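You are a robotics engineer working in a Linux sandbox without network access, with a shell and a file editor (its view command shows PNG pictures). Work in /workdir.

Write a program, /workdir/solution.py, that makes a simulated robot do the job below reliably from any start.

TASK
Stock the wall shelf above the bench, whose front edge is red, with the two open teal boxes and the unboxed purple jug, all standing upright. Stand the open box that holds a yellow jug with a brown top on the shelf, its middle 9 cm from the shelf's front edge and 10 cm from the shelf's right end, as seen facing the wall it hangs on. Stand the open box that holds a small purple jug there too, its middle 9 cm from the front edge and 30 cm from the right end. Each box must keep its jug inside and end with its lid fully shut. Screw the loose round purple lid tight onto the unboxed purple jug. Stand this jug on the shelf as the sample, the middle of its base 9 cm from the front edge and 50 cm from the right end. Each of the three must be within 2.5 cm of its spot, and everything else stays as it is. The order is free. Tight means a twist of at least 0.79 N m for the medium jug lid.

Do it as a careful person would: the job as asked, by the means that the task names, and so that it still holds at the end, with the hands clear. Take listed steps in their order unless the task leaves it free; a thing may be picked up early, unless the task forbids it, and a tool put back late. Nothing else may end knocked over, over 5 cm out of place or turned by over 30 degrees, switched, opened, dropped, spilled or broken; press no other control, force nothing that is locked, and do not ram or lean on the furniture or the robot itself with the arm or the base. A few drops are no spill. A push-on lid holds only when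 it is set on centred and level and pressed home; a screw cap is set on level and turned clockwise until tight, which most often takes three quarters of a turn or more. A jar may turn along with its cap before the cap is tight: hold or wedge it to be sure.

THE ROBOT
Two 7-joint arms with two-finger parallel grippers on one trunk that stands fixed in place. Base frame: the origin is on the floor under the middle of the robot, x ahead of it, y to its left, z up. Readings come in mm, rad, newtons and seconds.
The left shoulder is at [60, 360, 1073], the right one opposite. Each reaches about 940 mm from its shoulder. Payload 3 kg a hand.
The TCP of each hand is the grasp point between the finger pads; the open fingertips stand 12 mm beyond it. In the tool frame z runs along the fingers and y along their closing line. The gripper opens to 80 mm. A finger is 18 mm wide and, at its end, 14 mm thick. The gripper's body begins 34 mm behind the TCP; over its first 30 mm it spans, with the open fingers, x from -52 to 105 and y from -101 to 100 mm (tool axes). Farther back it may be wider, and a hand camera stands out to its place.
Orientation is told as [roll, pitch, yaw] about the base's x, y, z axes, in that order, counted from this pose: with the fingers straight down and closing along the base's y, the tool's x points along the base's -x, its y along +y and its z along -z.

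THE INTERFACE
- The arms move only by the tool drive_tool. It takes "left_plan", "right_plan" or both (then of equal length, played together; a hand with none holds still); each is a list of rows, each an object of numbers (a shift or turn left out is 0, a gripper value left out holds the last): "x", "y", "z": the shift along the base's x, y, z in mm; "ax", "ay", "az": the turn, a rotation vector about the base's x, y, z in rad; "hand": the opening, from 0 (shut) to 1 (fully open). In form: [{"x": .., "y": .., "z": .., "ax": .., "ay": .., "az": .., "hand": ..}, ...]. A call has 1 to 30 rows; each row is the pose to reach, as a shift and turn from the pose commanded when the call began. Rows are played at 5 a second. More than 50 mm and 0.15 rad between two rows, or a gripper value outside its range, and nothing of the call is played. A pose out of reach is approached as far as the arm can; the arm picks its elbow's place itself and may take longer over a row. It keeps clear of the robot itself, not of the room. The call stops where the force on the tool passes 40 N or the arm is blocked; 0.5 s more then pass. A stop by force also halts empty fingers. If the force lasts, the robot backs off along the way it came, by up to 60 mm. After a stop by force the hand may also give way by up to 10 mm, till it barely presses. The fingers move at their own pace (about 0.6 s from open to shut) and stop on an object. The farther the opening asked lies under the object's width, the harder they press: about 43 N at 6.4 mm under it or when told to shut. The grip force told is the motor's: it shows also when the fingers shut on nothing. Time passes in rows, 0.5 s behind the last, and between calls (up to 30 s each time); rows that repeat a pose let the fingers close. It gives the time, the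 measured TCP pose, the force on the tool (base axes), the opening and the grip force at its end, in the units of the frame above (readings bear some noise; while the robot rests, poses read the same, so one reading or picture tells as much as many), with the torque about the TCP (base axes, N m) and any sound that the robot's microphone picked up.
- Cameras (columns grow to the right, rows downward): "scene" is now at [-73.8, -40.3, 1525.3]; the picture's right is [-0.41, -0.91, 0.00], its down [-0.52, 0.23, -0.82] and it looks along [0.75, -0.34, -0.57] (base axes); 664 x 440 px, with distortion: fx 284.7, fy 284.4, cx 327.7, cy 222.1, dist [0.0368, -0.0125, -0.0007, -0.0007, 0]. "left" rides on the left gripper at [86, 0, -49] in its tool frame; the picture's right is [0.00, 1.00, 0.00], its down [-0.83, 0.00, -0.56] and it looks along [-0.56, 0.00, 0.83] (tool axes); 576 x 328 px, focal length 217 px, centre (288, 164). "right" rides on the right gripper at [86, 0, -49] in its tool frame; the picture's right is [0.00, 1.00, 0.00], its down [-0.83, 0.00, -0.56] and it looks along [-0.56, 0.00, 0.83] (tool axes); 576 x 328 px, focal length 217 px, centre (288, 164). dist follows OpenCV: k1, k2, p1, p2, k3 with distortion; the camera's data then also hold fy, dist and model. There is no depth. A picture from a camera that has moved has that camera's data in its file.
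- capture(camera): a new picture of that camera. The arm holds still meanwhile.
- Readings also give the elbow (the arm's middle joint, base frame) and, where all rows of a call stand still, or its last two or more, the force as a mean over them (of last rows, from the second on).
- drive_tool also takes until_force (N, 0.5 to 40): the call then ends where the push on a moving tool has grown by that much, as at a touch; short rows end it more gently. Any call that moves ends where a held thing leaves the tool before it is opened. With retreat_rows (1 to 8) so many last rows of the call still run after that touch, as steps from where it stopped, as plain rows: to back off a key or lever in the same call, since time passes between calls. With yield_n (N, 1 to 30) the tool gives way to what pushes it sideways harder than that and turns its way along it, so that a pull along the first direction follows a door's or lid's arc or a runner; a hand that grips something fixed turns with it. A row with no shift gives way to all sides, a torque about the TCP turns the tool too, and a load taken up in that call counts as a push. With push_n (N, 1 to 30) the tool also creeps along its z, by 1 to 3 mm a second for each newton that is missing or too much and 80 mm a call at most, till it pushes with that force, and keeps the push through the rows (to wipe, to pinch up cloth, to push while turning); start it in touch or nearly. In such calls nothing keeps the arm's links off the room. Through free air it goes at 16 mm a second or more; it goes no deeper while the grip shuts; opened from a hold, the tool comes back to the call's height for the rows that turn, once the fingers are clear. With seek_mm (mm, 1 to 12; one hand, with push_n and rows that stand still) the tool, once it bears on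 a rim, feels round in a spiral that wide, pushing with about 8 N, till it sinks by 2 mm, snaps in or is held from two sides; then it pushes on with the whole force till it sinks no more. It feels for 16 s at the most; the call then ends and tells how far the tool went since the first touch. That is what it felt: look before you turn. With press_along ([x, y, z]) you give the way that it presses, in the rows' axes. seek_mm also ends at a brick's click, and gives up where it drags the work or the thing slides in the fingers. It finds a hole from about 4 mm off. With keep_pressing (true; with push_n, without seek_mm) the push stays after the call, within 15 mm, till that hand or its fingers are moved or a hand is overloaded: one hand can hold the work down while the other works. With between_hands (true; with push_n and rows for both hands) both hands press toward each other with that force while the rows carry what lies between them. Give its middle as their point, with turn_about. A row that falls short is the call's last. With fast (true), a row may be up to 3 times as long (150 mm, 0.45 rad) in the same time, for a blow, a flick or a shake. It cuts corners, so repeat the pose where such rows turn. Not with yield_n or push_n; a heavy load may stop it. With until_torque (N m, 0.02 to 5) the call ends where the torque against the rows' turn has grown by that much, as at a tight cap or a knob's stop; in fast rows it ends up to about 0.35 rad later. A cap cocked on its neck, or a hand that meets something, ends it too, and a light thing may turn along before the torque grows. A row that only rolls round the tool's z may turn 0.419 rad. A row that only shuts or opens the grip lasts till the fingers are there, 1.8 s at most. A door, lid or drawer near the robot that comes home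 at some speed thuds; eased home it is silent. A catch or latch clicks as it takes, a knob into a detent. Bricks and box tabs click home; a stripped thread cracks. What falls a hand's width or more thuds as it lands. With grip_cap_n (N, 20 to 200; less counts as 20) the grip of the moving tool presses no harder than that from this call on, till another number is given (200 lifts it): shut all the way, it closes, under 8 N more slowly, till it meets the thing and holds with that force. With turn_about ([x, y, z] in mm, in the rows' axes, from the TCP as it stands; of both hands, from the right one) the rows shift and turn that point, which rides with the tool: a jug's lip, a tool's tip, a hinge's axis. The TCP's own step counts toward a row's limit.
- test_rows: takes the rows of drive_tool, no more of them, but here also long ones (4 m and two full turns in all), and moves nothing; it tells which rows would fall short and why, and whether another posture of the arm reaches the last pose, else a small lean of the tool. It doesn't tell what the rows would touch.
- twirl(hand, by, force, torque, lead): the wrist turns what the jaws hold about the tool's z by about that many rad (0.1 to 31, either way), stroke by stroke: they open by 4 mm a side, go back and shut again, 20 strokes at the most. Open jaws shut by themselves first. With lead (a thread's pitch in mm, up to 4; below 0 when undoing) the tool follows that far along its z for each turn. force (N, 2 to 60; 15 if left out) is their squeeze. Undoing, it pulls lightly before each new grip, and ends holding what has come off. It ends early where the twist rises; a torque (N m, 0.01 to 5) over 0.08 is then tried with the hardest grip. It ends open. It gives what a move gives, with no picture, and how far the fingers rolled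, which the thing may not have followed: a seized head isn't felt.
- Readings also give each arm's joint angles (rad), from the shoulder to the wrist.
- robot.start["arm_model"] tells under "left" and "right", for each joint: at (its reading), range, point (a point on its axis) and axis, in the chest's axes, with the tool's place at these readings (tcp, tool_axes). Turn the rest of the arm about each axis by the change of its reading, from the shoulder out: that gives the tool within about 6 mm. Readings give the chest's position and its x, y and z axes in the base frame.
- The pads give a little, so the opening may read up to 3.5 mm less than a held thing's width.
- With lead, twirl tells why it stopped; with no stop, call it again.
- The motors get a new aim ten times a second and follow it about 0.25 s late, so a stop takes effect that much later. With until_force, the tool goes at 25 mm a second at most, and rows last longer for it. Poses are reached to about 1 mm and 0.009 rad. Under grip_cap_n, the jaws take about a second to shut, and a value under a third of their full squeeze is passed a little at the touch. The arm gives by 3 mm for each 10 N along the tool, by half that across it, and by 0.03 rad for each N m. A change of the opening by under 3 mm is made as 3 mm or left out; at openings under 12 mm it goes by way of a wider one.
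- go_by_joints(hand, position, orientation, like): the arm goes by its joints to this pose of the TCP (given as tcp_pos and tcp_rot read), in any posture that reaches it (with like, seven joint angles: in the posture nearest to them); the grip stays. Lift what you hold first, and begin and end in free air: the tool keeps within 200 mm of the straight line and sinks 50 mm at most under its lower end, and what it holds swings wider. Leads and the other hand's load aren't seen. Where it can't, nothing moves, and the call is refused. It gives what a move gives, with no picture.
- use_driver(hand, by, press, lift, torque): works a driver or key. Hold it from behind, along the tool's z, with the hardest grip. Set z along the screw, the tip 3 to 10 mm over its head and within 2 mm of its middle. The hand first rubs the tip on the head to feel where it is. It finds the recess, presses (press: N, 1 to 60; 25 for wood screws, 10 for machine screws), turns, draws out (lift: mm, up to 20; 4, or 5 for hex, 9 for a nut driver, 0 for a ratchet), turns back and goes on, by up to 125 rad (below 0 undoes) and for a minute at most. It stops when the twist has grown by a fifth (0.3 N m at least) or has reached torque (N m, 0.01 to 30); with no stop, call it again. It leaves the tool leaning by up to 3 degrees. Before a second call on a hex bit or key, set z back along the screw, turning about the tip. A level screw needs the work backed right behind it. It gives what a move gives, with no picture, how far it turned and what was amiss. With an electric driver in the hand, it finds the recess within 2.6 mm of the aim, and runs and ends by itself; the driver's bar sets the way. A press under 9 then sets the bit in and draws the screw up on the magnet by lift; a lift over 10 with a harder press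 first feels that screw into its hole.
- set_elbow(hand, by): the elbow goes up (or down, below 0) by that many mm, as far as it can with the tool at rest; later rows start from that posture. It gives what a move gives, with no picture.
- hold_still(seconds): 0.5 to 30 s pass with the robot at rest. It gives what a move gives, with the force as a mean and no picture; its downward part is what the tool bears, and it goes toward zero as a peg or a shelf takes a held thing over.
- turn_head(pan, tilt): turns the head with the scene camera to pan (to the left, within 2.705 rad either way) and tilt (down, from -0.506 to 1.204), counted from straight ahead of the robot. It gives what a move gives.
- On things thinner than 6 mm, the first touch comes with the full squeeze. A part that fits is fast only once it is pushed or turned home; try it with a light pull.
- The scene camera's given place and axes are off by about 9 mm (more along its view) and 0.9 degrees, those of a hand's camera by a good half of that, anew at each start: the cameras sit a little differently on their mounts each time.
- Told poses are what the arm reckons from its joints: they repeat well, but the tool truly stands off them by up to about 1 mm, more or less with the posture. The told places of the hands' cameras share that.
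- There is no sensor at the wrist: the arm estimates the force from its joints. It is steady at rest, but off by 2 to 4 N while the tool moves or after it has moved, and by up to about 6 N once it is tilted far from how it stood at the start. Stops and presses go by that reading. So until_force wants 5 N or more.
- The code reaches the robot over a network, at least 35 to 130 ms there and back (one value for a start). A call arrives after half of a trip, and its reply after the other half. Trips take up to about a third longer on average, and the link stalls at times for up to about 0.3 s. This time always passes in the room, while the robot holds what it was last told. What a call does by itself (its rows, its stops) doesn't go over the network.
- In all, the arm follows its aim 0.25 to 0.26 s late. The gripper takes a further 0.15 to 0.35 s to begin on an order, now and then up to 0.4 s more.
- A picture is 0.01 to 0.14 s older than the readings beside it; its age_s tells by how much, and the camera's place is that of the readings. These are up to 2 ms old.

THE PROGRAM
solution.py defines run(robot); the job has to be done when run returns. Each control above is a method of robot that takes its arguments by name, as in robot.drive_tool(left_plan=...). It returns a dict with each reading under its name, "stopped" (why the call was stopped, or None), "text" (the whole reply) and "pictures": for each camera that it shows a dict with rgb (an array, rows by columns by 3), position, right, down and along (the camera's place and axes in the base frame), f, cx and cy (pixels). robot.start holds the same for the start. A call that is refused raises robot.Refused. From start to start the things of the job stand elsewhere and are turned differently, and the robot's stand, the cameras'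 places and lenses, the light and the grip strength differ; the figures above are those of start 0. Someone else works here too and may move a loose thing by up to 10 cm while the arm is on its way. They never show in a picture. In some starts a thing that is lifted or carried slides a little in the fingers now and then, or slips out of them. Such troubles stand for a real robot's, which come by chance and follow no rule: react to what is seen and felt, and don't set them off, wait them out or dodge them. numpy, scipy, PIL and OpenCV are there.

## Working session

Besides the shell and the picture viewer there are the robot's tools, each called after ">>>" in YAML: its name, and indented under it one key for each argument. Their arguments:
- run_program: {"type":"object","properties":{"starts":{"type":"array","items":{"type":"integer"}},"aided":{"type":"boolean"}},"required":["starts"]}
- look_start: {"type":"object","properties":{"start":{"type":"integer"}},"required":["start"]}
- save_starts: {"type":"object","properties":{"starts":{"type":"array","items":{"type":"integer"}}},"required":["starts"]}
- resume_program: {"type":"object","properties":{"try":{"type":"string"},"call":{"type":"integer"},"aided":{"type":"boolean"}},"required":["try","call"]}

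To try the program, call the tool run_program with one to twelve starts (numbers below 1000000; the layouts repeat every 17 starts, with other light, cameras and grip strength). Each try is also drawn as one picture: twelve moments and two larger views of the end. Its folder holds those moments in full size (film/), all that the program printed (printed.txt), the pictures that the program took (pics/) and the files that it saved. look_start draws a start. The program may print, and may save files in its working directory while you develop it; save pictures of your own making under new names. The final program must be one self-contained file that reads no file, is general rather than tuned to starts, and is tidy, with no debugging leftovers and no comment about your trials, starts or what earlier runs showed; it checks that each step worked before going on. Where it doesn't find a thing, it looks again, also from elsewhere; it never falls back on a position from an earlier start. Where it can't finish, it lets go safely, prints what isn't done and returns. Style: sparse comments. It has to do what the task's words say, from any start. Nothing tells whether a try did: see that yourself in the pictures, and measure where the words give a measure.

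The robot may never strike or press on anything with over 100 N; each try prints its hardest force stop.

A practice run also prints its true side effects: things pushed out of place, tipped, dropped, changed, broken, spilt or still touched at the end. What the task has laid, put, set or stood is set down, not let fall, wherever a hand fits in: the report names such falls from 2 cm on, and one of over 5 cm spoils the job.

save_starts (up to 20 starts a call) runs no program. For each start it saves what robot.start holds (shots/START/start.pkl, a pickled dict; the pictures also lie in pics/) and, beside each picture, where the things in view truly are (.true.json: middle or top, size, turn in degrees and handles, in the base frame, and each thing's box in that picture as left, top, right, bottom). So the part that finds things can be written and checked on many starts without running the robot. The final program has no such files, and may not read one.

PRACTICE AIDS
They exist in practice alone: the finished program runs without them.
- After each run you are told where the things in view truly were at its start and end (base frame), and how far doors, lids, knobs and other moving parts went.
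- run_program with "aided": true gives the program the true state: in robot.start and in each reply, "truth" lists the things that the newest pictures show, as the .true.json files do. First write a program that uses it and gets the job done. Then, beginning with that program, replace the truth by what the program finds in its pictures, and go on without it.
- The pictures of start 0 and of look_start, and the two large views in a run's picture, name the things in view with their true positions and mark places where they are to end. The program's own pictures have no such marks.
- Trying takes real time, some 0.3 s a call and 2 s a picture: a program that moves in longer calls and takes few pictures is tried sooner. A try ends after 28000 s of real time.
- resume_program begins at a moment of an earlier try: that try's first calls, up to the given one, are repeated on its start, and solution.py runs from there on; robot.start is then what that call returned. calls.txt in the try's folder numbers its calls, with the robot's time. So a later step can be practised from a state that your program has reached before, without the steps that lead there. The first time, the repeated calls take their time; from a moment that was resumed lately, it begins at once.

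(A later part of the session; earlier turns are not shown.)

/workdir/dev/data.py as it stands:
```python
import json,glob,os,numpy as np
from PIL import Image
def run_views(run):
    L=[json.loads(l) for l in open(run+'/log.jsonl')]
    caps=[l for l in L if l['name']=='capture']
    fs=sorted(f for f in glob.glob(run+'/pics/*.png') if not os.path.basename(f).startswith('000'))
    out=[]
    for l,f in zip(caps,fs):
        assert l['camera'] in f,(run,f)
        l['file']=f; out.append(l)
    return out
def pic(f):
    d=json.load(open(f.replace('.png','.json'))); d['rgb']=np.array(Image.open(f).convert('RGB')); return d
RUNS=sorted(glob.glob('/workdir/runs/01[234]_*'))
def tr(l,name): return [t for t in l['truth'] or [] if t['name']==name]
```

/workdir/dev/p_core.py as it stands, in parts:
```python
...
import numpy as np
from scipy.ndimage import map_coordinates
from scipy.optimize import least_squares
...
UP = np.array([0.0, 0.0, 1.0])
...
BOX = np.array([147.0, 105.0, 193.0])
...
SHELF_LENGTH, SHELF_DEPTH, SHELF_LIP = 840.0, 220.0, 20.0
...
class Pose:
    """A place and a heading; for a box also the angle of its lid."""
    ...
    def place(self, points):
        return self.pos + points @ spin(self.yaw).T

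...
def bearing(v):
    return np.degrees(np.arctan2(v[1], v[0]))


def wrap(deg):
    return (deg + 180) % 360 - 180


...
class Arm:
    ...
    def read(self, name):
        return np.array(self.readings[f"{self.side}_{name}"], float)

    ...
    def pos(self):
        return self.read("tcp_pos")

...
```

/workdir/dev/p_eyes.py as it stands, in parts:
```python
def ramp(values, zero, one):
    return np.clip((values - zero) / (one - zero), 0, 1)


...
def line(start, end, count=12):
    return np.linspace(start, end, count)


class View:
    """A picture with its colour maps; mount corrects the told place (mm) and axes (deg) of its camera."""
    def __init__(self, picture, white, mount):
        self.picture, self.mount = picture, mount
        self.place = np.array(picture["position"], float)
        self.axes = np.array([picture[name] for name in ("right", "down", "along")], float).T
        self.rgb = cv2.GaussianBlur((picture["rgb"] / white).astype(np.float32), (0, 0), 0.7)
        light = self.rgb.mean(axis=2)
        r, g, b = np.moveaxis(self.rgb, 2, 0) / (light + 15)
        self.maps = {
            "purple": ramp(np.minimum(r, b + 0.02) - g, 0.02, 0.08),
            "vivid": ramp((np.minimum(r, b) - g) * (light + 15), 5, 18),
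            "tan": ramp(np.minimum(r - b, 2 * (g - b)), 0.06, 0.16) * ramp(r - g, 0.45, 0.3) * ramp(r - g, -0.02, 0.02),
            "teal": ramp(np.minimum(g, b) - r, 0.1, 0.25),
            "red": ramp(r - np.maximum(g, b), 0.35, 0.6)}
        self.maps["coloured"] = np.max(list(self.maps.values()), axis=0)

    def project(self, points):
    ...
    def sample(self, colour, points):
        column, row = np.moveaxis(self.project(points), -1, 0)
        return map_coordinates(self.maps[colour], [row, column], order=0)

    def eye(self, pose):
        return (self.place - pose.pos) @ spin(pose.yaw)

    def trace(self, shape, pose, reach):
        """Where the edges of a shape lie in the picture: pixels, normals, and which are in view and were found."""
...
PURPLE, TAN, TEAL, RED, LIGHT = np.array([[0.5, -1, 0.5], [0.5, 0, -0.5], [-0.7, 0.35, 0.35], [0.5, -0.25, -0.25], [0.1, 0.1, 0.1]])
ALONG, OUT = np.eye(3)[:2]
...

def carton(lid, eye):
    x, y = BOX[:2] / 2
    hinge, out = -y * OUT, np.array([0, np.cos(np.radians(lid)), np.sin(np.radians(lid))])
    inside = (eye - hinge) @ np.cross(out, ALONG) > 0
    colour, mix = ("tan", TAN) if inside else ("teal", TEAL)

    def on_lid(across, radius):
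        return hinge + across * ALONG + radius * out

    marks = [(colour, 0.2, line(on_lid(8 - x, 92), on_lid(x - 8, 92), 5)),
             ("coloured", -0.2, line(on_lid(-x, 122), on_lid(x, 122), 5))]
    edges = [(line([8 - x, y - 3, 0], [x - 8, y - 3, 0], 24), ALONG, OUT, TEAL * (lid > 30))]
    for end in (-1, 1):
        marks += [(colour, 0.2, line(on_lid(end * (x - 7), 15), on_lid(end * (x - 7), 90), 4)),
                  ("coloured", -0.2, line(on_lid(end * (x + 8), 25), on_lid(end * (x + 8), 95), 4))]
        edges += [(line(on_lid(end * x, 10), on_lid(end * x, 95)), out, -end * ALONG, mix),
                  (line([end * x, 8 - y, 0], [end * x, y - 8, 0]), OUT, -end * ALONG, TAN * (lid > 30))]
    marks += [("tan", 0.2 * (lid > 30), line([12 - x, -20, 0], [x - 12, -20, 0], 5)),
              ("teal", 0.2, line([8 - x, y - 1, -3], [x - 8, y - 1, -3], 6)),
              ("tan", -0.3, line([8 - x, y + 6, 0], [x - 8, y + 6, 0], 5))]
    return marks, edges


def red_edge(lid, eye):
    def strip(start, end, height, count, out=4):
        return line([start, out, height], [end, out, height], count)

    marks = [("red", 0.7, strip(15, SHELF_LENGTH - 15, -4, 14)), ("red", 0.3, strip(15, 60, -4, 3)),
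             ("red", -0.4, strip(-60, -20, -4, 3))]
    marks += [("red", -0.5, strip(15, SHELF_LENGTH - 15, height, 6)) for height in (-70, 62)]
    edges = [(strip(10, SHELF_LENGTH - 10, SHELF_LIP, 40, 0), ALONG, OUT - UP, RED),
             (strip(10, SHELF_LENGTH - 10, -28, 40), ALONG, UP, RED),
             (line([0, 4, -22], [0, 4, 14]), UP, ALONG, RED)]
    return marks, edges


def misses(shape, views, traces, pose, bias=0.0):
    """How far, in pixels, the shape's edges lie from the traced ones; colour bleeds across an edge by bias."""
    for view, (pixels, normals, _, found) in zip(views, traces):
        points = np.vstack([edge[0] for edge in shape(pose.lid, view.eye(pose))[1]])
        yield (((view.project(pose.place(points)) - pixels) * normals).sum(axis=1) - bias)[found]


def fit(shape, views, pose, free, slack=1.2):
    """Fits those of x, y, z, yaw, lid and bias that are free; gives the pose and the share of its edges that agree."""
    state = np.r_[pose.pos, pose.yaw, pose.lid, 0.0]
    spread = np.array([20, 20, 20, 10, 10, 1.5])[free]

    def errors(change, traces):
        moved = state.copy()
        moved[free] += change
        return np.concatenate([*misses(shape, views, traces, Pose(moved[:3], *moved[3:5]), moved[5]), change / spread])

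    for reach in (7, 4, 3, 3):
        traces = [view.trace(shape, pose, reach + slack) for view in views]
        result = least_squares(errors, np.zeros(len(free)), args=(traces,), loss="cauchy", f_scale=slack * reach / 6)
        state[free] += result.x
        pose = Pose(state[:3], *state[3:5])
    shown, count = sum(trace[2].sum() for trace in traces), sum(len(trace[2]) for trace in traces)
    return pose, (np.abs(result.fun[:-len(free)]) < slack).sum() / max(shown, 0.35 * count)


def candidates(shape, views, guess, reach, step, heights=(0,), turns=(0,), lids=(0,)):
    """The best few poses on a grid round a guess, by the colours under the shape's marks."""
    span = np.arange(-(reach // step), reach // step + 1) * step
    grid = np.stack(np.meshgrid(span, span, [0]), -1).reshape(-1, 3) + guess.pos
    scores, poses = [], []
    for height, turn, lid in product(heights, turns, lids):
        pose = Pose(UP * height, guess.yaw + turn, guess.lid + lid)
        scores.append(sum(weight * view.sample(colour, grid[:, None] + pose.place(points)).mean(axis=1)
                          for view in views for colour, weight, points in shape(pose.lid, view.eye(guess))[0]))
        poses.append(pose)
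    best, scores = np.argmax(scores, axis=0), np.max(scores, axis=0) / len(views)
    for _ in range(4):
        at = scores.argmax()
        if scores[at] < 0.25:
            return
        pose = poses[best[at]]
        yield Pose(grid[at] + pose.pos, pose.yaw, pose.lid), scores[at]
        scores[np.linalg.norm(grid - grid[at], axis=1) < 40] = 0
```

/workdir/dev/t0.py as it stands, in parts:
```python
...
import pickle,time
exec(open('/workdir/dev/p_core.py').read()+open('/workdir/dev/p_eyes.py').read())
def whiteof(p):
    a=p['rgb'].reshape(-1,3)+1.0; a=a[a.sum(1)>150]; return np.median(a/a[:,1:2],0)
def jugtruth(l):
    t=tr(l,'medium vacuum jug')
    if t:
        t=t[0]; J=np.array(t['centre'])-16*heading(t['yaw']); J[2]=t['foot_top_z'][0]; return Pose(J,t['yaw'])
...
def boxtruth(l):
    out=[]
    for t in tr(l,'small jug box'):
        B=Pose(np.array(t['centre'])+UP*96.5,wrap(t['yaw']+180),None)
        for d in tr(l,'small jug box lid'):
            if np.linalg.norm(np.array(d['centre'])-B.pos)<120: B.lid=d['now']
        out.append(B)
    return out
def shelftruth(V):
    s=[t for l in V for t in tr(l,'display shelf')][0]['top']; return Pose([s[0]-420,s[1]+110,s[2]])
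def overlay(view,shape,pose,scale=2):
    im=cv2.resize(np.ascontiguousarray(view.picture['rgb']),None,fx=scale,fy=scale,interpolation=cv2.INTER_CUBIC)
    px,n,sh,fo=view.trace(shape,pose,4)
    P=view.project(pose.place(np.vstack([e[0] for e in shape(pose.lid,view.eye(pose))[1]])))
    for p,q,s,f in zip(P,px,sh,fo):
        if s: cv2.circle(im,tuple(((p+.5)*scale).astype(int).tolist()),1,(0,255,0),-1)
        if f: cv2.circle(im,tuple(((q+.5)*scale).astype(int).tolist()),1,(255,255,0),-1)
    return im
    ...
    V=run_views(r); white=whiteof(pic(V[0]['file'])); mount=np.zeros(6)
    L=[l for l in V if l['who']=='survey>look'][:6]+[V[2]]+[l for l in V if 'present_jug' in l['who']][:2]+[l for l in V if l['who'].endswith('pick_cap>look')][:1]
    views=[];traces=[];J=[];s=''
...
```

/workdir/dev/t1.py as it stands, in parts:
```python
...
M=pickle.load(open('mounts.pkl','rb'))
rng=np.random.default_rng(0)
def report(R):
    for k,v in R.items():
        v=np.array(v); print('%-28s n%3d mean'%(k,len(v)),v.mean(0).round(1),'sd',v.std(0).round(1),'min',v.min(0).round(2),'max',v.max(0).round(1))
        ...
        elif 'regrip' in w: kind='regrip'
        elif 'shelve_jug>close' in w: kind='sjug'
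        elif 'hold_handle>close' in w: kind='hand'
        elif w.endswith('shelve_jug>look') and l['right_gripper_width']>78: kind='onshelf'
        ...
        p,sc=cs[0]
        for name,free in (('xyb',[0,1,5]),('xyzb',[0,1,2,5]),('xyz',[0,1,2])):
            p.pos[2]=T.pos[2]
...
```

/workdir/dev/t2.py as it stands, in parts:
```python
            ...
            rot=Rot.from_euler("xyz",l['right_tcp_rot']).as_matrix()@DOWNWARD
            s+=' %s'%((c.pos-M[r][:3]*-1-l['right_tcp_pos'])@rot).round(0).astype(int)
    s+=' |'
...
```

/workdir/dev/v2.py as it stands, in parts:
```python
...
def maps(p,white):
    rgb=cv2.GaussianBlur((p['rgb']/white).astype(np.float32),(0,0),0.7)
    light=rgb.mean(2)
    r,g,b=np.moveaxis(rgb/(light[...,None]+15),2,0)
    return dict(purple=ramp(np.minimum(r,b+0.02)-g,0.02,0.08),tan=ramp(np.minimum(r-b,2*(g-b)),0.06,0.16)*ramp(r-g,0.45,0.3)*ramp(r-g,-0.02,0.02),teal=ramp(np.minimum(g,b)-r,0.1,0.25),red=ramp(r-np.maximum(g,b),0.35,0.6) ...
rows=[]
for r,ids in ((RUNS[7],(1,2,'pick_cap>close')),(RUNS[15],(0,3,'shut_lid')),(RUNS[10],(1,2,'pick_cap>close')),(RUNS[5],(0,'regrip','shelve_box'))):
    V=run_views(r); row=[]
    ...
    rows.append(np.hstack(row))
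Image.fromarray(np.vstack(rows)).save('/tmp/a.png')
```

```bash
cd /workdir/dev; cat > t3.py <<'E'
from t1 import *
R=collections.defaultdict(list); nb=0; ims=[]
for r in RUNS:
    V=run_views(r); white=whiteof(pic(V[0]['file'])); mount=M[r][4:]; off=M[r][:3]
    for i,l in enumerate(V):
        w=l['who']; kind=None; z=l['right_tcp_pos'][2]
        if i in(2,3): kind='over%d'%i
        elif 'shelve_box>close' in w: kind='high' if z>1150 else 'low'
        elif 'shut_lid' in w: kind='lid'
        if not kind: continue
        B=boxtruth(l)
        if not B: continue
        if kind[:4]!='over': B=[min(B,key=lambda b:np.linalg.norm(b.pos-l['right_tcp_pos']-[100*(kind=='lid'),0,0]))]
        v=View(pic(l['file']),white,mount)
        for b in B:
            if b.lid is None: b.lid=133.7 if kind!='lid' else 0
            k=kind+('far' if kind[:4]=='over' and b.pos[0]>550 else '')+('shut' if b.lid<30 else '')
            T=Pose(b.pos+off,b.yaw,b.lid)
            g=Pose(T.pos+np.r_[rng.uniform(-3,3,2),0],T.yaw+rng.uniform(-3,3),T.lid+rng.uniform(-3,3)*(T.lid>30))
            t=time.time()
            cs=list(candidates(carton,[v],g,*((20,4) if kind=='lid' else (120,5)),turns=(-12,-6,0,6,12)))
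            if not cs: print('none',l['file']); continue
            p,sc=cs[0]
            q,sup=fit(carton,[v],p,[0,1,3,4,5]); e=q.pos-T.pos
            if np.linalg.norm(e)>5 or sup<0.55 or abs(q.lid-T.lid)>4:
                nb+=1
                if nb<12: print('bad',k,l['file'][-30:],e.round(1),(p.pos-T.pos).round(),round(q.lid-T.lid,1),'%.2f %.2f'%(sc,sup))
            R[k].append([e[0],e[1],wrap(q.yaw-T.yaw),q.lid-T.lid,sc,sup])
            if r==RUNS[11] and (len(ims)<1 or k not in [a for a,_ in ims]) and k in('over3far','low','lid','lidshut'): ims.append((k,overlay(v,carton,q,1.5)))
report(dict(sorted(R.items()))); print(nb)
I=[b for a,b in ims]; Image.fromarray(np.vstack([np.hstack(I[:2]),np.hstack(I[2:4])])).save('/tmp/a.png')
E
time python3 t3.py
```

```text
bad over2far /012_start0/pics/005_right.png [-0.1 -1.3  0. ] [ 6. -6.  0.] -6.3 0.68 0.86
bad over3far /012_start0/pics/007_right.png [-0.9 -0.7  0. ] [ 5. -2.  0.] -5.1 0.77 0.90
bad low /012_start0/pics/142_right.png [-19.7   5.    0. ] [ 7. -2.  0.] -2.1 0.64 0.00
bad lid /012_start0/pics/162_right.png [-1.3 -1.7  0. ] [ 1. -5.  0.] -9.3 0.88 0.88
bad lid /012_start0/pics/164_right.png [-2. -0.  0.] [ 1. -3.  0.] -7.0 0.93 0.74
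bad lidshut /012_start0/pics/171_right.png [  1.5 -14.7   0. ] [ -2. -15.   0.] -0.6 0.70 0.91
bad low /012_start0/pics/180_right.png [-0.6 -0.8  0. ] [ 0. -1.  0.] -4.5 0.69 0.84
bad lid /012_start0/pics/199_right.png [-1.8 -1.9  0. ] [ 7. -6.  0.] -9.6 0.98 0.85
bad lid /012_start0/pics/201_right.png [-1.9  0.   0. ] [ 2. -2.  0.] -6.7 0.92 0.77
bad lidshut /012_start0/pics/208_right.png [  0.7 -10.6   0. ] [ -2. -11.   0.] 0.1 0.60 0.95
bad over2far /012_start2/pics/006_right.png [-1.8 -1.2  0. ] [-0. -3.  0.] -7.0 0.66 0.85
high                         n 36 mean [-0.8 -0.8  0.2 -3.9  0.9  1. ] sd [0.3 0.4 0.1 0.7 0.  0. ] min [-1.6  -1.75 -0.08 -5.63  0.82  0.92] max [-0.4  0.5  0.4 -2.5  1.   1. ]
lid                          n 52 mean [-2.2 -0.6  0.4 -5.7  0.9  0.8] sd [0.9 1.4 0.9 3.3 0.  0. ] min [ -4.5   -2.75  -0.66 -11.18   0.87   0.73] max [-0.5  4.2  2.8  0.2  1.   0.9]
lidshut                      n 36 mean [  0.5 -11.1  -0.1   0.2   0.7   0.9] sd [0.8 3.1 0.4 0.5 0.1 0. ] min [ -1.46 -17.37  -1.04  -0.75   0.58   0.87] max [ 1.9 -4.6  0.9  1.   0.8  1. ]
low                          n 36 mean [-9.3  3.8  0.6 -2.8  0.6  0.4] sd [8.8 4.4 1.1 1.7 0.1 0.4] min [-21.77  -1.47  -2.97  -5.46   0.49   0.  ] max [ 8.5 12.9  3.3  0.2  0.7  0.9]
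over2                        n 20 mean [-0.1 -1.   0.4 -1.3  0.9  1. ] sd [0.4 0.5 0.1 0.6 0.  0. ] min [-1.37 -1.85  0.18 -2.23  0.85  0.99] max [0.3 0.4 0.6 0.  1.  1. ]
over2far                     n 20 mean [-2.  -0.5 -0.2 -6.5  0.7  0.8] sd [0.8 3.7 0.8 1.5 0.1 0. ] min [-3.48 -2.48 -3.56 -8.67  0.63  0.67] max [-0.1 15.2  0.2 -1.2  0.9  0.9]
over3                        n 20 mean [-0.3 -1.   0.3 -2.9  0.9  1. ] sd [0.4 0.4 0.1 0.5 0.  0. ] min [-1.69 -1.73  0.09 -3.69  0.8   0.97] max [ 0.1  0.1  0.4 -1.9  0.9  1. ]
over3far                     n 20 mean [-2.5 -1.3 -0.1 -5.4  0.8  0.9] sd [0.7 0.3 0.1 0.4 0.  0. ] min [-4.11 -2.08 -0.43 -6.11  0.68  0.86] max [-0.9 -0.7  0.2 -4.6  0.8  0.9]
162
real	0m25.654s
user	0m24.765s
sys	0m0.251s
```

View /tmp/a.png

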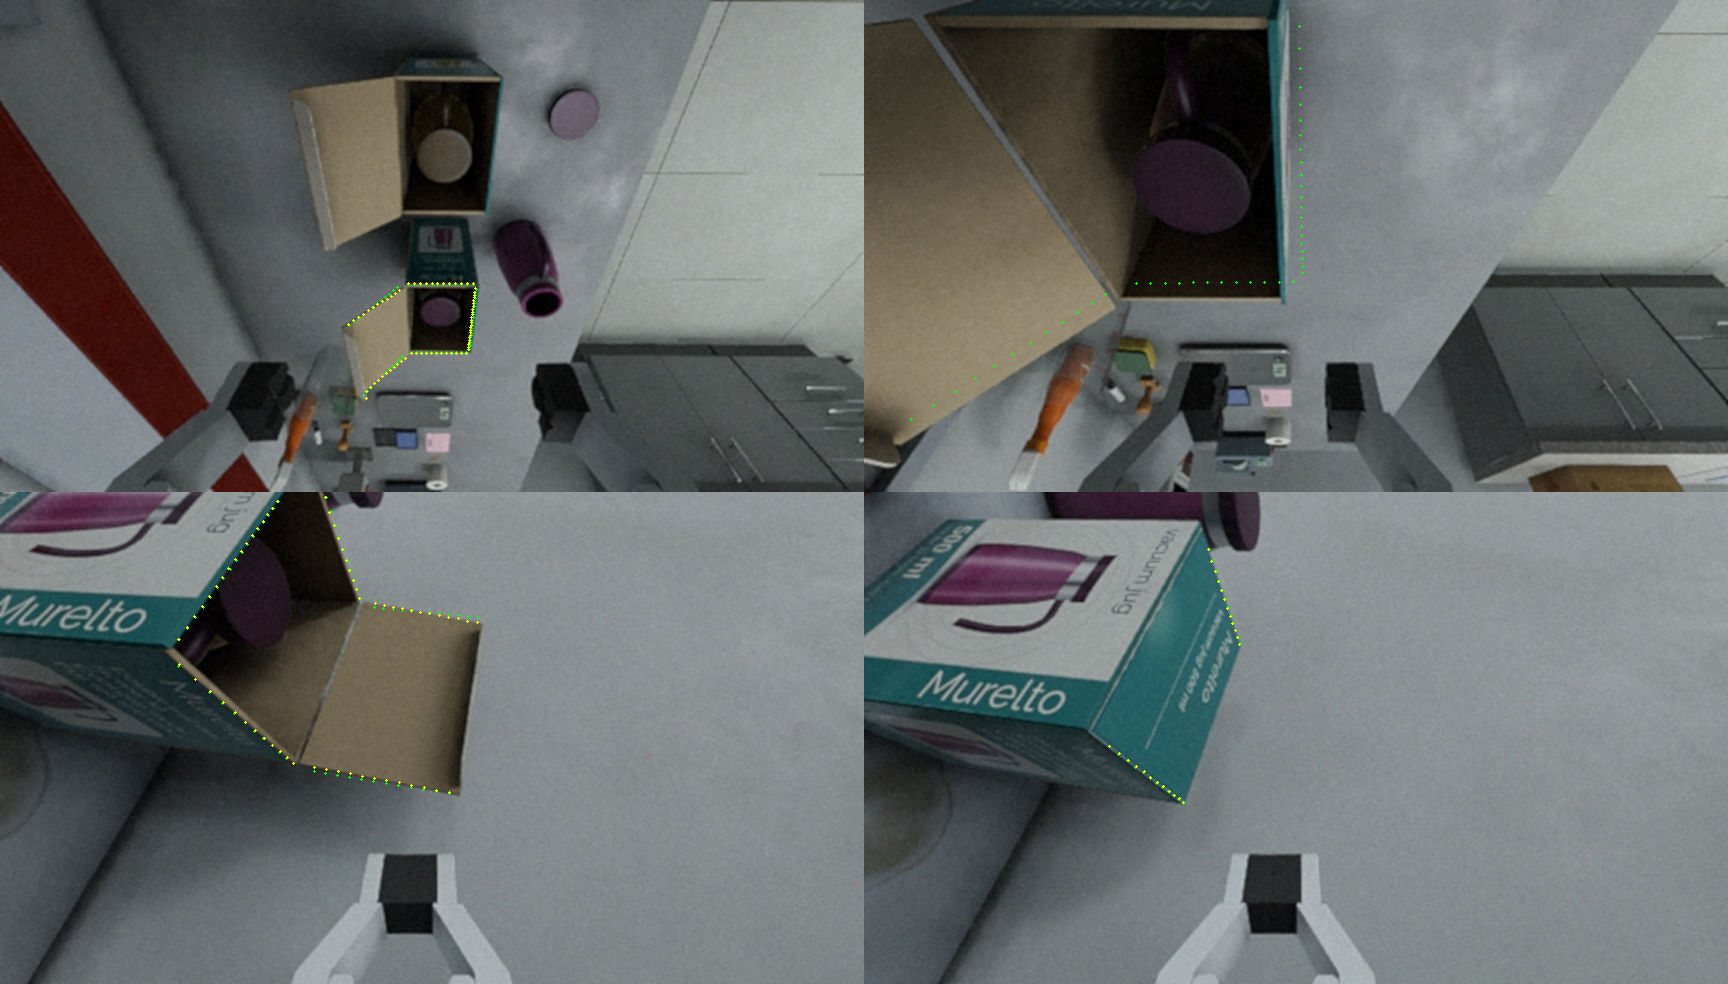

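```bash
cd /workdir/dev; cat > t4.py <<'E'
from t1 import *
G=np.array([73.5,73.5,49.5,105,0,-52.5,0,1.0])
def carton2(lid,eye):
    x,xl,yf,L,t,hy,hz,b=G; y=52.5
    hinge,out=hy*OUT+hz*UP,np.array([0,np.cos(np.radians(lid)),np.sin(np.radians(lid))])
    n=np.cross(out,ALONG); inside=lid>30
    mix=TAN if inside else TEAL
    def on(a,r): return hinge+a*ALONG+r*out+(0 if inside else -t*n)
    edges=[(line([-65,yf,0],[65,yf,0]),ALONG,OUT,TEAL*(lid>30)),(line(on(-65,L*inside),on(65,L*inside)),ALONG,-out if inside else out,mix)]
    for end in (-1,1):
        edges+=[(line(on(end*xl,10),on(end*xl,90)),out,-end*ALONG,mix),(line([end*x,8-y,0],[end*x,y-8,0]),OUT,-end*ALONG,TAN*(lid>30))]
    return [],edges
D=[]
for r in RUNS[8:]:
    V=run_views(r); white=whiteof(pic(V[0]['file'])); mount=M[r][4:]; off=M[r][:3]
    for i,l in enumerate(V):
        w=l['who']; kind=None; z=l['right_tcp_pos'][2]
        if 'shelve_box>close' in w: kind='high' if z>1150 else 'low'
        elif 'shut_lid' in w: kind='lid'
        B=boxtruth(l)
        if not kind or not B: continue
        b=min(B,key=lambda b:np.linalg.norm(b.pos-l['right_tcp_pos']-[100*(kind=='lid'),0,0]))
        if b.lid is None: continue
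        v=View(pic(l['file']),white,mount); T=Pose(b.pos+off,b.yaw,b.lid)
        D.append((kind+'shut'*(b.lid<30),v,T))
for it in range(2):
    TR=[v.trace(carton2,T,7-2*it) for k,v,T in D]
    def res(g):
        G[:]=g; return np.concatenate([next(misses(carton2,[v],[t],T,g[7])) for (k,v,T),t in zip(D,TR)])
    o=least_squares(res,G.copy(),loss='cauchy',f_scale=1.); G[:]=o.x; print(G.round(1),np.median(abs(o.fun)))
R=collections.defaultdict(list)
for (k,v,T),t in zip(D,TR):
    P=np.vstack([e[0] for e in carton2(T.lid,None)[1]]); e=((v.project(T.place(P))-t[0])*t[1]).sum(1)-G[7]; e[~t[3]]=np.nan
    R[k].append(np.nanmedian(e.reshape(6,12),1))
for k in R: print(k,np.nanmean(R[k],0).round(1),np.nanstd(R[k],0).round(1))
E
python3 t4.py 2>/dev/null
```

```text
[ 74.3  73.9  48.7 101.5  -1.4 -50.8   3.   -0.6] 0.5712266642026389
[ 74.3  73.9  48.7 101.5  -1.4 -50.8   3.   -0.6] 0.5726380751245908
high [ 0.6  0.5  0.3  0.6  0.3 -0.6] [0.3 0.5 0.3 0.2 0.3 0.2]
low [-0.3  nan -0.5 -0.3  0.1 -2. ] [0.4 nan 0.9 0.7 0.5 0.3]
lid [ 0.2 -0.6 -0.2  1.7  0.5 -1. ] [1.3 0.5 0.7 0.8 0.8 0.6]
lidshut [ nan  0.3 -0.4  nan -0.6  nan] [nan 0.5 0.7 nan 0.4 nan]
```

```bash
cd /workdir/dev; python3 - <<'E'
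s=open('p_eyes.py').read()
a=s.index("def carton("); b=s.index("def red_edge(")
s=s[:a]+'''def carton(lid, eye):
    x, y = BOX[:2] / 2
    hinge, out = np.array([0, 1.5 - y, 2.5]), np.array([0, np.cos(np.radians(lid)), np.sin(np.radians(lid))])
    ajar = lid > 50
    colour, mix = ("tan", TAN) if ajar else ("teal", TEAL)

    def across(radius, count=12):
        return hinge + radius * out + line((8 - x) * ALONG, (x - 8) * ALONG, count)

    def outward(along, count=12):
        return hinge + along * ALONG + line(10 * out, 90 * out, count)

    def rim(out, height, count):
        return line([8 - x, out, height], [x - 8, out, height], count)

    marks = [(colour, 0.2, across(85, 5)), ("teal", 0.2, rim(y - 1, -2, 6)), ("tan", -0.3, rim(y + 4, 0, 5)),
             ("tan", 0.2, rim(-20, 0, 5)) if ajar else ("teal", 0.2, across(6, 5)),
             ("coloured", -0.2, across(116 if ajar else -10, 5))]
    edges = [(rim(y - 3.5, 0, 12), ALONG, OUT, TEAL * ajar),
             (across(102), ALONG, -out, TAN) if ajar else (across(0), ALONG, out, TEAL)]
    for end in (-1, 1):
        marks += [(colour, 0.2, outward(end * (x - 4), 4)), ("coloured" if ajar else "tan", -0.2, outward(end * (x + 6), 4))]
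        edges += [(outward(end * x), out, -end * ALONG, mix),
                  (line([end * x, 8 - y, 0], [end * x, y - 8, 0]), OUT, -end * ALONG, TAN * ajar)]
    return marks, edges


'''+s[b:]
s=s.replace("""    for reach in (7, 4, 3, 3):
        traces""","""    for reach in (9, 5, 3, 3):
        traces""")
open('p_eyes.py','w').write(s)
s=open('t3.py').read()
s=s.replace("p,sc=cs[0]","p,sc=cs[0]\n            if kind in('low','lid'): p=g").replace("nb<12","nb<6")
open('t3.py','w').write(s)
E
python3 t3.py
```

```text
bad over2far /012_start0/pics/005_right.png [-0.2 -1.   0. ] [ 1. -6.  0.] -4.1 0.69 0.81
bad low /012_start0/pics/142_right.png [-10.    3.6   0. ] [-3. -2.  0.] -0.6 0.61 0.97
bad over2far /012_start2/pics/006_right.png [-1.9 -0.9  0. ] [ 5. -3.  0.] -5.1 0.65 0.75
bad low /013_start1/pics/151_right.png [-11.5   3.8   0. ] [2. 0. 0.] -0.8 0.53 0.97
bad low /013_start1/pics/189_right.png [-8.2  3.3  0. ] [-3.  1.  0.] -0.7 0.61 1.00
high                         n 36 mean [-0.8 -0.4  0.2 -1.6  0.9  1. ] sd [0.3 0.3 0.1 1.  0.  0. ] min [-1.66 -1.21 -0.09 -4.47  0.82  0.86] max [-0.4  0.3  0.4 -0.1  1.   1. ]
lid                          n 52 mean [-2.   0.4  1.5 -0.   0.9  0.8] sd [1.  1.1 0.4 0.5 0.  0. ] min [-4.75 -1.83  0.71 -1.02  0.8   0.75] max [-0.2  4.2  2.7  1.1  1.   0.9]
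lidshut                      n 36 mean [-1.3  0.1 -0.4 -0.2  0.9  1. ] sd [0.9 1.2 0.3 0.3 0.  0. ] min [-3.43 -2.53 -0.91 -0.82  0.8   1.  ] max [-0.   2.7  0.4  0.4  1.   1. ]
low                          n 36 mean [-5.2  1.5  0.3 -1.4  0.6  0.9] sd [4.9 2.  0.4 0.8 0.1 0.2] min [-14.06  -0.84  -0.24  -2.63   0.47   0.  ] max [-0.6  4.6  1.1 -0.2  0.7  1. ]
over2                        n 20 mean [-0.2 -0.5  0.  -2.2  0.9  1. ] sd [0.4 0.5 0.2 2.  0.  0. ] min [-1.47 -1.22 -0.16 -6.18  0.88  0.93] max [0.2 0.8 0.3 1.3 1.  1. ]
over2far                     n 20 mean [-2.  -0.8 -0.4 -4.6  0.7  0.8] sd [0.9 0.6 0.2 0.9 0.1 0. ] min [-3.6  -1.79 -0.88 -6.06  0.61  0.71] max [-0.2  1.1  0.2 -2.9  0.9  0.9]
over3                        n 20 mean [-0.3 -0.6  0.2 -0.5  0.9  1. ] sd [0.4 0.4 0.1 0.7 0.  0. ] min [-1.71 -1.19  0.04 -1.61  0.83  0.99] max [0.  0.4 0.4 1.6 1.  1. ]
over3far                     n 20 mean [-2.2 -1.  -0.  -2.   0.7  0.9] sd [0.7 0.3 0.3 0.6 0.  0. ] min [-3.84 -1.73 -0.4  -2.81  0.66  0.81] max [-0.7 -0.6  0.8 -0.4  0.8  1. ]
37
```

```bash
cd /workdir/dev; sed -i 's/\[0,1,3,4,5\]/[0,1,3,4]/' t3.py; python3 t3.py; cat > t5.py <<'E'
from t1 import *
R=collections.defaultdict(list)
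for r in RUNS:
    V=run_views(r); white=whiteof(pic(V[0]['file'])); mount=M[r][4:]; off=M[r][:3]
    T=shelftruth(V); sp=pic(V[1]['file'])
    vs=[View(pic(V[0]['file']),white,np.zeros(6)),View(sp,whiteof(sp),np.zeros(6))]
    t=time.time()
    cs=list(candidates(red_edge,vs,Pose([300,-450,1200]),300,20,heights=range(-200,201,20),turns=(-10,-5,0,5,10)))
    p,sc=cs[0]; q,sup=fit(red_edge,vs,p,[0,1,2,3],3)
    R['coarse'].append([*(p.pos-T.pos),p.yaw,sc,time.time()-t]); R['first'].append([*(q.pos-T.pos),q.yaw,sup])
    L=[l for l in V if l['who']=='survey>look'][6:8]
    vs=[View(pic(l['file']),white,mount) for l in L]
    p,sc=next(candidates(red_edge,vs,q,40,5,heights=range(-30,31,6),turns=(-2,0,2)))
    q,sup=fit(red_edge,vs,p,[0,1,2,3])
    R['fine'].append([*(q.pos-T.pos-off),q.yaw,sc,sup])
    if r==RUNS[11]: Image.fromarray(np.hstack([overlay(v,red_edge,q,1.5) for v in vs])).save('/tmp/a.png')
report(R)
E
python3 t5.py
```

```text
bad lid /012_start0/pics/164_right.png [-1.2  1.4  0. ] [1. 1. 0.] -0.6 0.85 0.51
bad over2far /013_start5/pics/006_right.png [-3.7 -2.7  0. ] [-1. -2.  0.] -5.8 0.61 0.71
bad lid /013_start5/pics/165_right.png [-3.9  0.5  0. ] [ 1. -1.  0.] -0.4 0.90 0.55
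bad lidshut /013_start5/pics/172_right.png [0.9 5.8 0. ] [0. 2. 0.] -3.3 0.83 0.94
bad lidshut /013_start5/pics/209_right.png [0.3 5.5 0. ] [3. 2. 0.] -2.3 0.83 0.89
high                         n 36 mean [-0.8 -0.1  0.2 -1.3  0.9  1. ] sd [0.3 0.4 0.1 0.8 0.  0. ] min [-1.82 -0.96 -0.08 -4.13  0.82  0.83] max [-0.3  0.6  0.4  0.4  1.   1. ]
lid                          n 52 mean [-1.8  0.5  0.7 -0.2  0.9  0.8] sd [1.  1.  0.5 0.6 0.  0.1] min [-4.41 -1.48 -0.09 -1.04  0.8   0.49] max [0.  4.  2.  2.5 1.  1. ]
lidshut                      n 36 mean [ 0.8  3.3 -1.2 -2.4  0.9  0.9] sd [0.7 1.4 0.5 0.6 0.  0.1] min [-1.34 -0.07 -2.15 -3.73  0.8   0.86] max [ 2.3  5.8 -0.2 -1.5  1.   1. ]
low                          n 36 mean [-1.5  0.4  0.  -1.1  0.6  0.8] sd [1.2 0.3 0.1 1.  0.1 0.1] min [-3.73  0.01 -0.27 -3.27  0.47  0.68] max [-0.1  1.   0.3  0.1  0.7  1. ]
over2                        n 20 mean [-0.3 -1.1 -0.1 -3.2  0.9  1. ] sd [0.4 0.6 0.2 1.4 0.  0. ] min [-1.84 -2.09 -0.36 -6.18  0.88  0.92] max [ 0.2  0.6  0.2 -0.8  1.   1. ]
over2far                     n 20 mean [-0.6 -2.2  0.1 -3.   0.7  0.7] sd [1.8 0.8 0.3 2.1 0.1 0.1] min [-4.27 -3.62 -0.5  -8.21  0.61  0.58] max [ 2.  -0.2  0.7 -1.   0.9  0.8]
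over3                        n 20 mean [-0.5 -1.3  0.2 -0.9  0.9  1. ] sd [0.4 0.4 0.1 0.7 0.  0. ] min [-1.94 -2.02  0.06 -2.12  0.83  0.93] max [-0.1 -0.4  0.4  1.4  1.   1. ]
over3far                     n 20 mean [-0.3 -2.2  0.5 -1.6  0.7  0.8] sd [1.1 0.4 0.3 0.5 0.  0. ] min [-3.82 -2.94 -0.04 -2.64  0.66  0.76] max [ 1.6 -1.1  1.1 -0.4  0.8  0.9]
22
coarse                       n 20 mean [-1.  -3.5 -6.   0.   1.   0.6] sd [14.3 13.1 15.6  0.   0.   0. ] min [-15.   -25.   -40.     0.     0.87   0.53] max [25.  15.  20.   0.   1.   0.6]
first                        n 20 mean [-5.6  5.8  2.4 -0.1  0.9] sd [ 6.5 11.1 16.1  0.3  0. ] min [-20.63 -20.61 -31.69  -0.9    0.82] max [ 7.9 28.  32.8  0.6  1. ]
fine                         n 20 mean [-5.2 -0.7 -4.4 -0.2  1.   0.8] sd [2.8 1.6 1.3 0.1 0.  0.1] min [-17.16  -6.87  -8.6   -0.41   1.     0.64] max [-3.7  1.2 -2.8  0.   1.   0.9]
```

View /tmp/a.png

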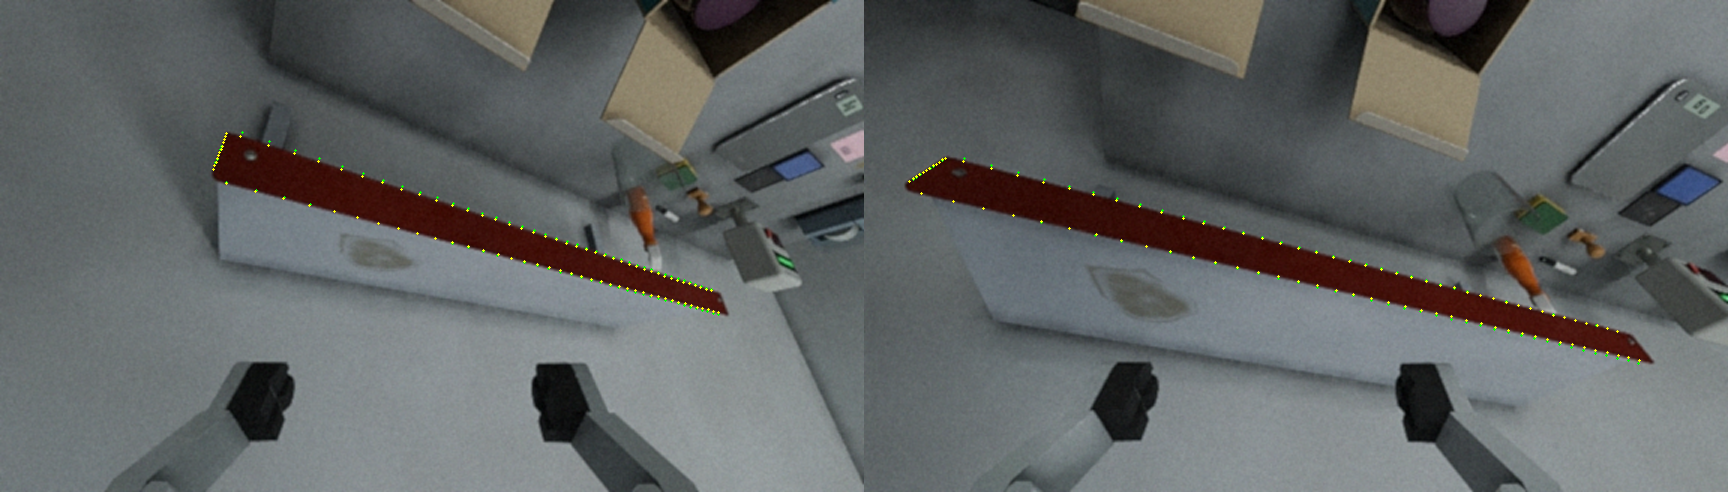

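```bash
cd /workdir/dev; cat > t6.py <<'E'
from t1 import *
G=np.array([0,20,0,-28,4,840,0.])
def sh(lid,eye):
    x0,zt,yt,zb,yb,x1,b=G
    return [],[(line([10,yt,zt],[600,yt,zt],30),ALONG,OUT-UP,RED),(line([10,yb,zb],[600,yb,zb],30),ALONG,UP,RED),(line([x0,yb,-18],[x0,yb,10],30),UP,ALONG,RED),(line([x1,yb,-18],[x1,yb,10],30),UP,-ALONG,RED)]
D=[]
for r in RUNS:
    V=run_views(r); white=whiteof(pic(V[0]['file'])); mount=M[r][4:]; off=M[r][:3]; T=shelftruth(V); T.pos+=off
    L=[V[0],V[2],V[3]]+[l for l in V if l['who']=='survey>look'][6:8]
    D+=[(k,View(pic(l['file']),white,mount),T) for k,l in enumerate(L)]
for it in range(2):
    TR=[v.trace(sh,T,7-3*it) for k,v,T in D]
    def res(g):
        G[:]=g; return np.concatenate([next(misses(sh,[v],[t],T,g[6])) for (k,v,T),t in zip(D,TR)])
    o=least_squares(res,G.copy(),loss='cauchy',f_scale=1.); G[:]=o.x; print(G.round(1),np.median(abs(o.fun)))
R=collections.defaultdict(list)
for (k,v,T),t in zip(D,TR):
    P=np.vstack([e[0] for e in sh(0,None)[1]]); e=((v.project(T.place(P))-t[0])*t[1]).sum(1)-G[6]; e[~t[3]]=np.nan
    R[k].append(np.nanmedian(e.reshape(4,30),1))
for k in R: print(k,np.nanmean(R[k],0).round(1),np.nanstd(R[k],0).round(1))
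E
python3 t6.py 2>/dev/null
```

```text
[ -4.5  17.5   1.9 -28.1   4.  842.    0.1] 0.363021981594715
[ -4.5  17.6   1.9 -28.1   4.  842.1   0.1] 0.36028378585063814
0 [0.1 0.1 0.2 0.2] [0.4 0.3 0.5 0.5]
1 [ 0.7 -0.3  nan  nan] [1.1 0.8 nan nan]
2 [ 0.8 -0.2  nan  nan] [1.1 0.7 nan nan]
3 [-0.3  0.   0.  -0.2] [0.3 0.3 0.8 0.5]
4 [-0.1  0.1  0.2  0.1] [0.4 0.3 1.  0.5]
```

```bash
cd /workdir/dev; cat > t7.py <<'E'
from t1 import *
rr,zz=np.meshgrid(np.arange(0,100,.5),np.arange(190,0,-.5)); P=np.stack([rr,0*rr,zz],-1)
acc=0;n=0
for r in RUNS:
    V=run_views(r); white=whiteof(pic(V[0]['file'])); mount=M[r][4:]; off=M[r][:3]
    for l in [l for l in V if l['who']=='survey>look'][1:6]+[l for l in V if 'present_jug' in l['who'] or 'hold_handle>close' in l['who']]:
        j=jugtruth(l)
        if not j: continue
        j.pos+=off; v=View(pic(l['file']),white,mount); e=v.eye(j)
        if abs(e[1])>60: acc=acc+v.sample('purple',j.place(P)); n+=1
im=(255*(acc/n)**3).astype(np.uint8); im=cv2.cvtColor(cv2.resize(im,None,fx=2,fy=2),cv2.COLOR_GRAY2RGB)
for k in range(0,200,20):
    cv2.line(im,(0,(190-k)*4),(400,(190-k)*4),(255,0,0)); cv2.line(im,(k*4,0),(k*4,760),(255,0,0)); cv2.putText(im,str(k),(2,(190-k)*4),0,.5,(0,160,0))
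Image.fromarray(im).save('/tmp/a.png')
E
python3 t7.py
```

```text
(no output)
```

View /tmp/a.png

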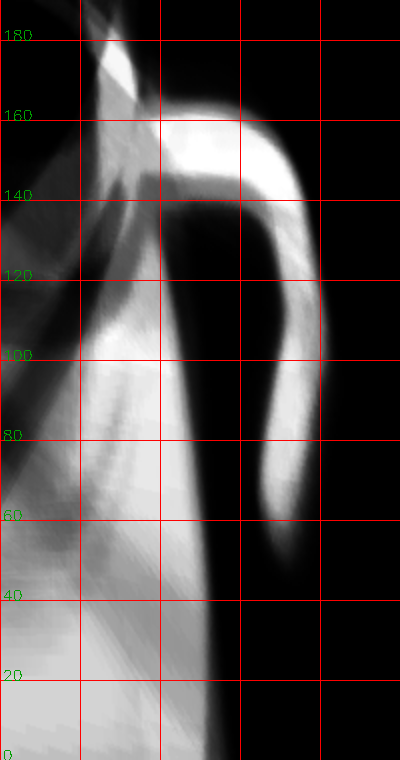

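```bash
cd /workdir/dev; python3 - <<'E'
s=open('p_eyes.py').read()
s=s.replace('''        self.maps["coloured"] = np.max(list(self.maps.values()), axis=0)
''','''        self.maps.update(coloured=np.max(list(self.maps.values()), axis=0), light=np.log(light + 10))
''')
a=s.index("def red_edge("); b=s.index("def misses(")
s=s[:a]+'''def red_edge(lid, eye):
    def strip(start, end, height, count, out=4):
        return line([start, out, height], [end, out, height], count)

    marks = [("red", 0.7, strip(15, SHELF_LENGTH - 15, -5, 14)), ("red", 0.3, strip(3, 60, -5, 4)),
             ("red", -0.4, strip(-60, -10, -5, 4))]
    marks += [("red", -0.5, strip(15, SHELF_LENGTH - 15, height, 6)) for height in (-70, 60)]
    edges = [(strip(10, 600, 17.5, 24, 2), ALONG, OUT - UP, RED), (strip(10, 600, -28, 24), ALONG, UP, RED),
             (line([-4.5, 4, -20], [-4.5, 4, 12]), UP, ALONG, RED)]
    return marks, edges


'''+s[b:]
a=s.index("def fit("); b=s.index("def candidates(")
s=s[:a]+'''def tame(errors, scale):
    return errors / np.hypot(errors, scale)


def fit(shape, views, pose, free, slack=1.5):
    """Fits those of x, y, z, yaw and lid that are free; gives the pose and the share of its edges that agree."""
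    state, free = np.r_[pose.pos, pose.yaw, pose.lid, 0.0], [*free, 5]
    spread = np.array([20, 20, 20, 10, 10, 0.7])[free]

    def errors(values, traces):
        state[free] = values
        return np.concatenate([*misses(shape, views, traces, Pose(state[:3], *state[3:5]), state[5])])

    start = state[free]
    for reach in (9, 5, 3, 3):
        traces = [view.trace(shape, pose, reach + slack) for view in views]
        values = least_squares(lambda v: np.r_[tame(errors(v, traces), slack * reach / 4), (v - start) / spread], state[free]).x
        agreed = (np.abs(errors(values, traces)) < slack).sum() * (abs(state[5]) < 3)
        pose = Pose(state[:3], *state[3:5])
    shown = np.concatenate([trace[2] for trace in traces])
    return pose, agreed / max(shown.sum(), 0.35 * len(shown))


'''+s[b:]
s+='''

def handle_bearing(views, base, expected=None):
    """The bearing at which a purple tube stands out best from what lies to both sides of it."""
    tube = np.array([[46, 0, 154], [54, 0, 154], [62, 0, 152], [69, 0, 144], [73, 0, 128], [76, 0, 105], [72, 0, 75]])
    yaws, scores = np.arange(-180, 180, 2), 0
    points = np.array([Pose(base, yaw).place(tube + np.array([0, -12, 12])[:, None, None] * OUT) for yaw in yaws])
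    for view in views:
        purple, light = view.sample("purple", points), view.sample("light", points)
        contrast = np.maximum(1 - purple[:, 1:], ramp(light[:, 1:] - light[:, :1], 0.1, 0.4))
        scores = scores + (purple[:, 0] * contrast.min(axis=1)).mean(axis=1) / len(views)
    scores = gaussian_filter1d(scores, 1.5, mode="wrap")
    if expected is not None:
        scores *= 1 + 0.5 * (np.abs(wrap(yaws - expected)) < 25)
    return yaws[scores.argmax()], scores.max()
'''
open('p_eyes.py','w').write(s)
s=open('p_core.py').read()
s=s.replace("import map_coordinates","import gaussian_filter1d, map_coordinates")
open('p_core.py','w').write(s)
E
sed -i 's/\[0,1,2,5\]/[0,1,2]/' t0.py
cat > t8.py <<'E'
from t1 import *
R=collections.defaultdict(list); nb=0
for r in RUNS:
    V=run_views(r); white=whiteof(pic(V[0]['file'])); mount=M[r][4:]; off=M[r][:3]
    for l in V[2:]:
        j=jugtruth(l); w=l['who']
        k=[k for k in ('survey','present','hold_handle>close','hold_handle>look','seat_cap>close','regrip','shelve_jug>close') if k in w]
        if not j or not k or np.linalg.norm(j.pos+UP*175-l['right_tcp_pos'])>350: continue
        v=View(pic(l['file']),white,mount)
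        y,sc=handle_bearing([v],j.pos+off); e=wrap(y-j.yaw)
        if abs(e)>7:
            nb+=1
            if nb<15: print('bad',k[0],l['file'][-30:],e,round(sc,2),'cam bearing',round(bearing(v.eye(j))))
        else: R[k[0]].append([e,sc])
report(R); print(nb)
E
python3 t8.py; python3 t3.py; python3 t5.py
```

```text
bad regrip /012_start0/pics/093_right.png -172.0 0.07 cam bearing -163
bad regrip /012_start2/pics/101_right.png -176.0 0.02 cam bearing -161
bad regrip /013_start1/pics/093_right.png -180.0 0.07 cam bearing -160
bad regrip /013_start5/pics/090_right.png -162.0 0.14 cam bearing -160
bad present /013_start6/pics/032_right.png -136.0 0.39 cam bearing 41
bad regrip /013_start6/pics/101_right.png -180.0 0.03 cam bearing -161
bad regrip /013_start7/pics/091_right.png -160.0 0.13 cam bearing -160
bad regrip /013_start8/pics/106_right.png -164.0 0.13 cam bearing -162
bad regrip /013_start9/pics/095_right.png 178.0 0.07 cam bearing -164
bad regrip 014_start10/pics/094_right.png -179.0 0.09 cam bearing -162
bad regrip 014_start11/pics/099_right.png 177.0 0.07 cam bearing -163
bad regrip 014_start12/pics/095_right.png -162.0 0.07 cam bearing -162
bad regrip 014_start13/pics/097_right.png 175.0 0.04 cam bearing -164
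bad survey 014_start14/pics/021_right.png 78.0 0.65 cam bearing 100
survey                       n 99 mean [-0.3  0.6] sd [0.8 0.2] min [-2.    0.34] max [2.  0.9]
present                      n 44 mean [0.  0.5] sd [1.7 0.1] min [-4.    0.34] max [7.  0.6]
hold_handle>close            n 19 mean [0.3 0.5] sd [0.6 0. ] min [-1.    0.42] max [2.  0.6]
hold_handle>look             n 18 mean [0.2 0.5] sd [0.5 0. ] min [-1.    0.43] max [1.  0.5]
regrip                       n 19 mean [0.8 0.5] sd [0.7 0. ] min [0.   0.39] max [2.  0.5]
shelve_jug>close             n 23 mean [-0.4  0.8] sd [0.8 0.1] min [-2.    0.66] max [1.  0.9]
seat_cap>close               n 10 mean [0.6 0.4] sd [0.9 0. ] min [-1.    0.39] max [2.  0.5]
20
bad over2far /012_start0/pics/005_right.png [-0.2 -1.2  0. ] [ 1. -6.  0.] -4.1 0.69 0.83
bad over2far /012_start2/pics/006_right.png [-1.9 -1.   0. ] [ 5. -3.  0.] -5.0 0.65 0.78
bad over2far /013_start5/pics/006_right.png [-3.6 -1.6  0. ] [-1. -2.  0.] -5.5 0.61 0.74
bad lid /013_start6/pics/179_right.png [-4.6  4.2  0. ] [2. 1. 0.] 0.2 0.83 0.90
bad over2far /013_start7/pics/006_right.png [-2.3 -1.9  0. ] [ 2. -5.  0.] -4.9 0.62 0.75
high                         n 36 mean [-0.8 -0.4  0.1 -1.6  0.9  1. ] sd [0.3 0.4 0.1 0.9 0.  0. ] min [-1.67 -1.35 -0.09 -4.63  0.82  0.88] max [-0.4  0.3  0.4 -0.4  1.   1. ]
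lid                          n 52 mean [-1.9  0.4  1.5  0.2  0.9  0.9] sd [1.  1.1 0.4 0.5 0.  0. ] min [-4.6  -1.83  0.65 -0.81  0.8   0.83] max [-0.2  4.2  2.7  1.5  1.   1. ]
lidshut                      n 36 mean [-0.7  1.1 -0.7 -0.9  0.9  1. ] sd [0.8 1.2 0.3 0.3 0.  0. ] min [-2.91 -1.6  -1.31 -1.58  0.8   1.  ] max [ 0.5  3.4  0.2 -0.2  1.   1. ]
low                          n 36 mean [-1.7  0.4  0.  -1.4  0.6  0.9] sd [1.3 0.4 0.1 0.9 0.1 0.1] min [-4.08 -0.39 -0.26 -3.21  0.47  0.69] max [-0.1  0.9  0.3 -0.1  0.7  1. ]
over2                        n 20 mean [-0.2 -0.5  0.  -2.2  0.9  1. ] sd [0.4 0.5 0.1 1.9 0.  0. ] min [-1.48 -1.27 -0.15 -6.19  0.88  0.94] max [0.2 0.9 0.3 1.1 1.  1. ]
over2far                     n 20 mean [-1.9 -1.  -0.3 -4.4  0.7  0.8] sd [0.9 0.6 0.2 0.8 0.1 0.1] min [-3.61 -1.88 -0.83 -5.8   0.61  0.72] max [-0.2  1.   0.3 -2.8  0.9  0.9]
over3                        n 20 mean [-0.3 -0.6  0.2 -0.5  0.9  1. ] sd [0.4 0.4 0.1 0.7 0.  0. ] min [-1.71 -1.22  0.04 -1.62  0.83  1.  ] max [0.  0.4 0.4 1.6 1.  1. ]
over3far                     n 20 mean [-2.2 -1.2  0.1 -2.1  0.7  1. ] sd [0.7 0.3 0.3 0.5 0.  0. ] min [-3.78 -1.92 -0.35 -3.05  0.66  0.9 ] max [-0.6 -0.8  0.9 -0.6  0.8  1. ]
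20
coarse                       n 20 mean [ 0.  -5.5 -8.   0.   0.9  0.6] sd [16.6 17.2 22.3  0.   0.   0. ] min [-35.   -45.   -60.     0.     0.83   0.52] max [25.  25.  40.   0.   1.   0.6]
first                        n 20 mean [-2.5  4.8  4.2 -0.   0.9] sd [ 9.7 11.  15.9  0.3  0.1] min [-34.29 -21.81 -29.33  -0.81   0.78] max [13.1 25.1 32.8  0.7  1. ]
fine                         n 20 mean [ 1.2  0.1 -0.1  0.   1.   1. ] sd [5.2 0.9 0.6 0.1 0.  0. ] min [-1.91 -1.68 -1.23 -0.19  1.    0.86] max [23.9  2.2  1.2  0.2  1.   1. ]
```

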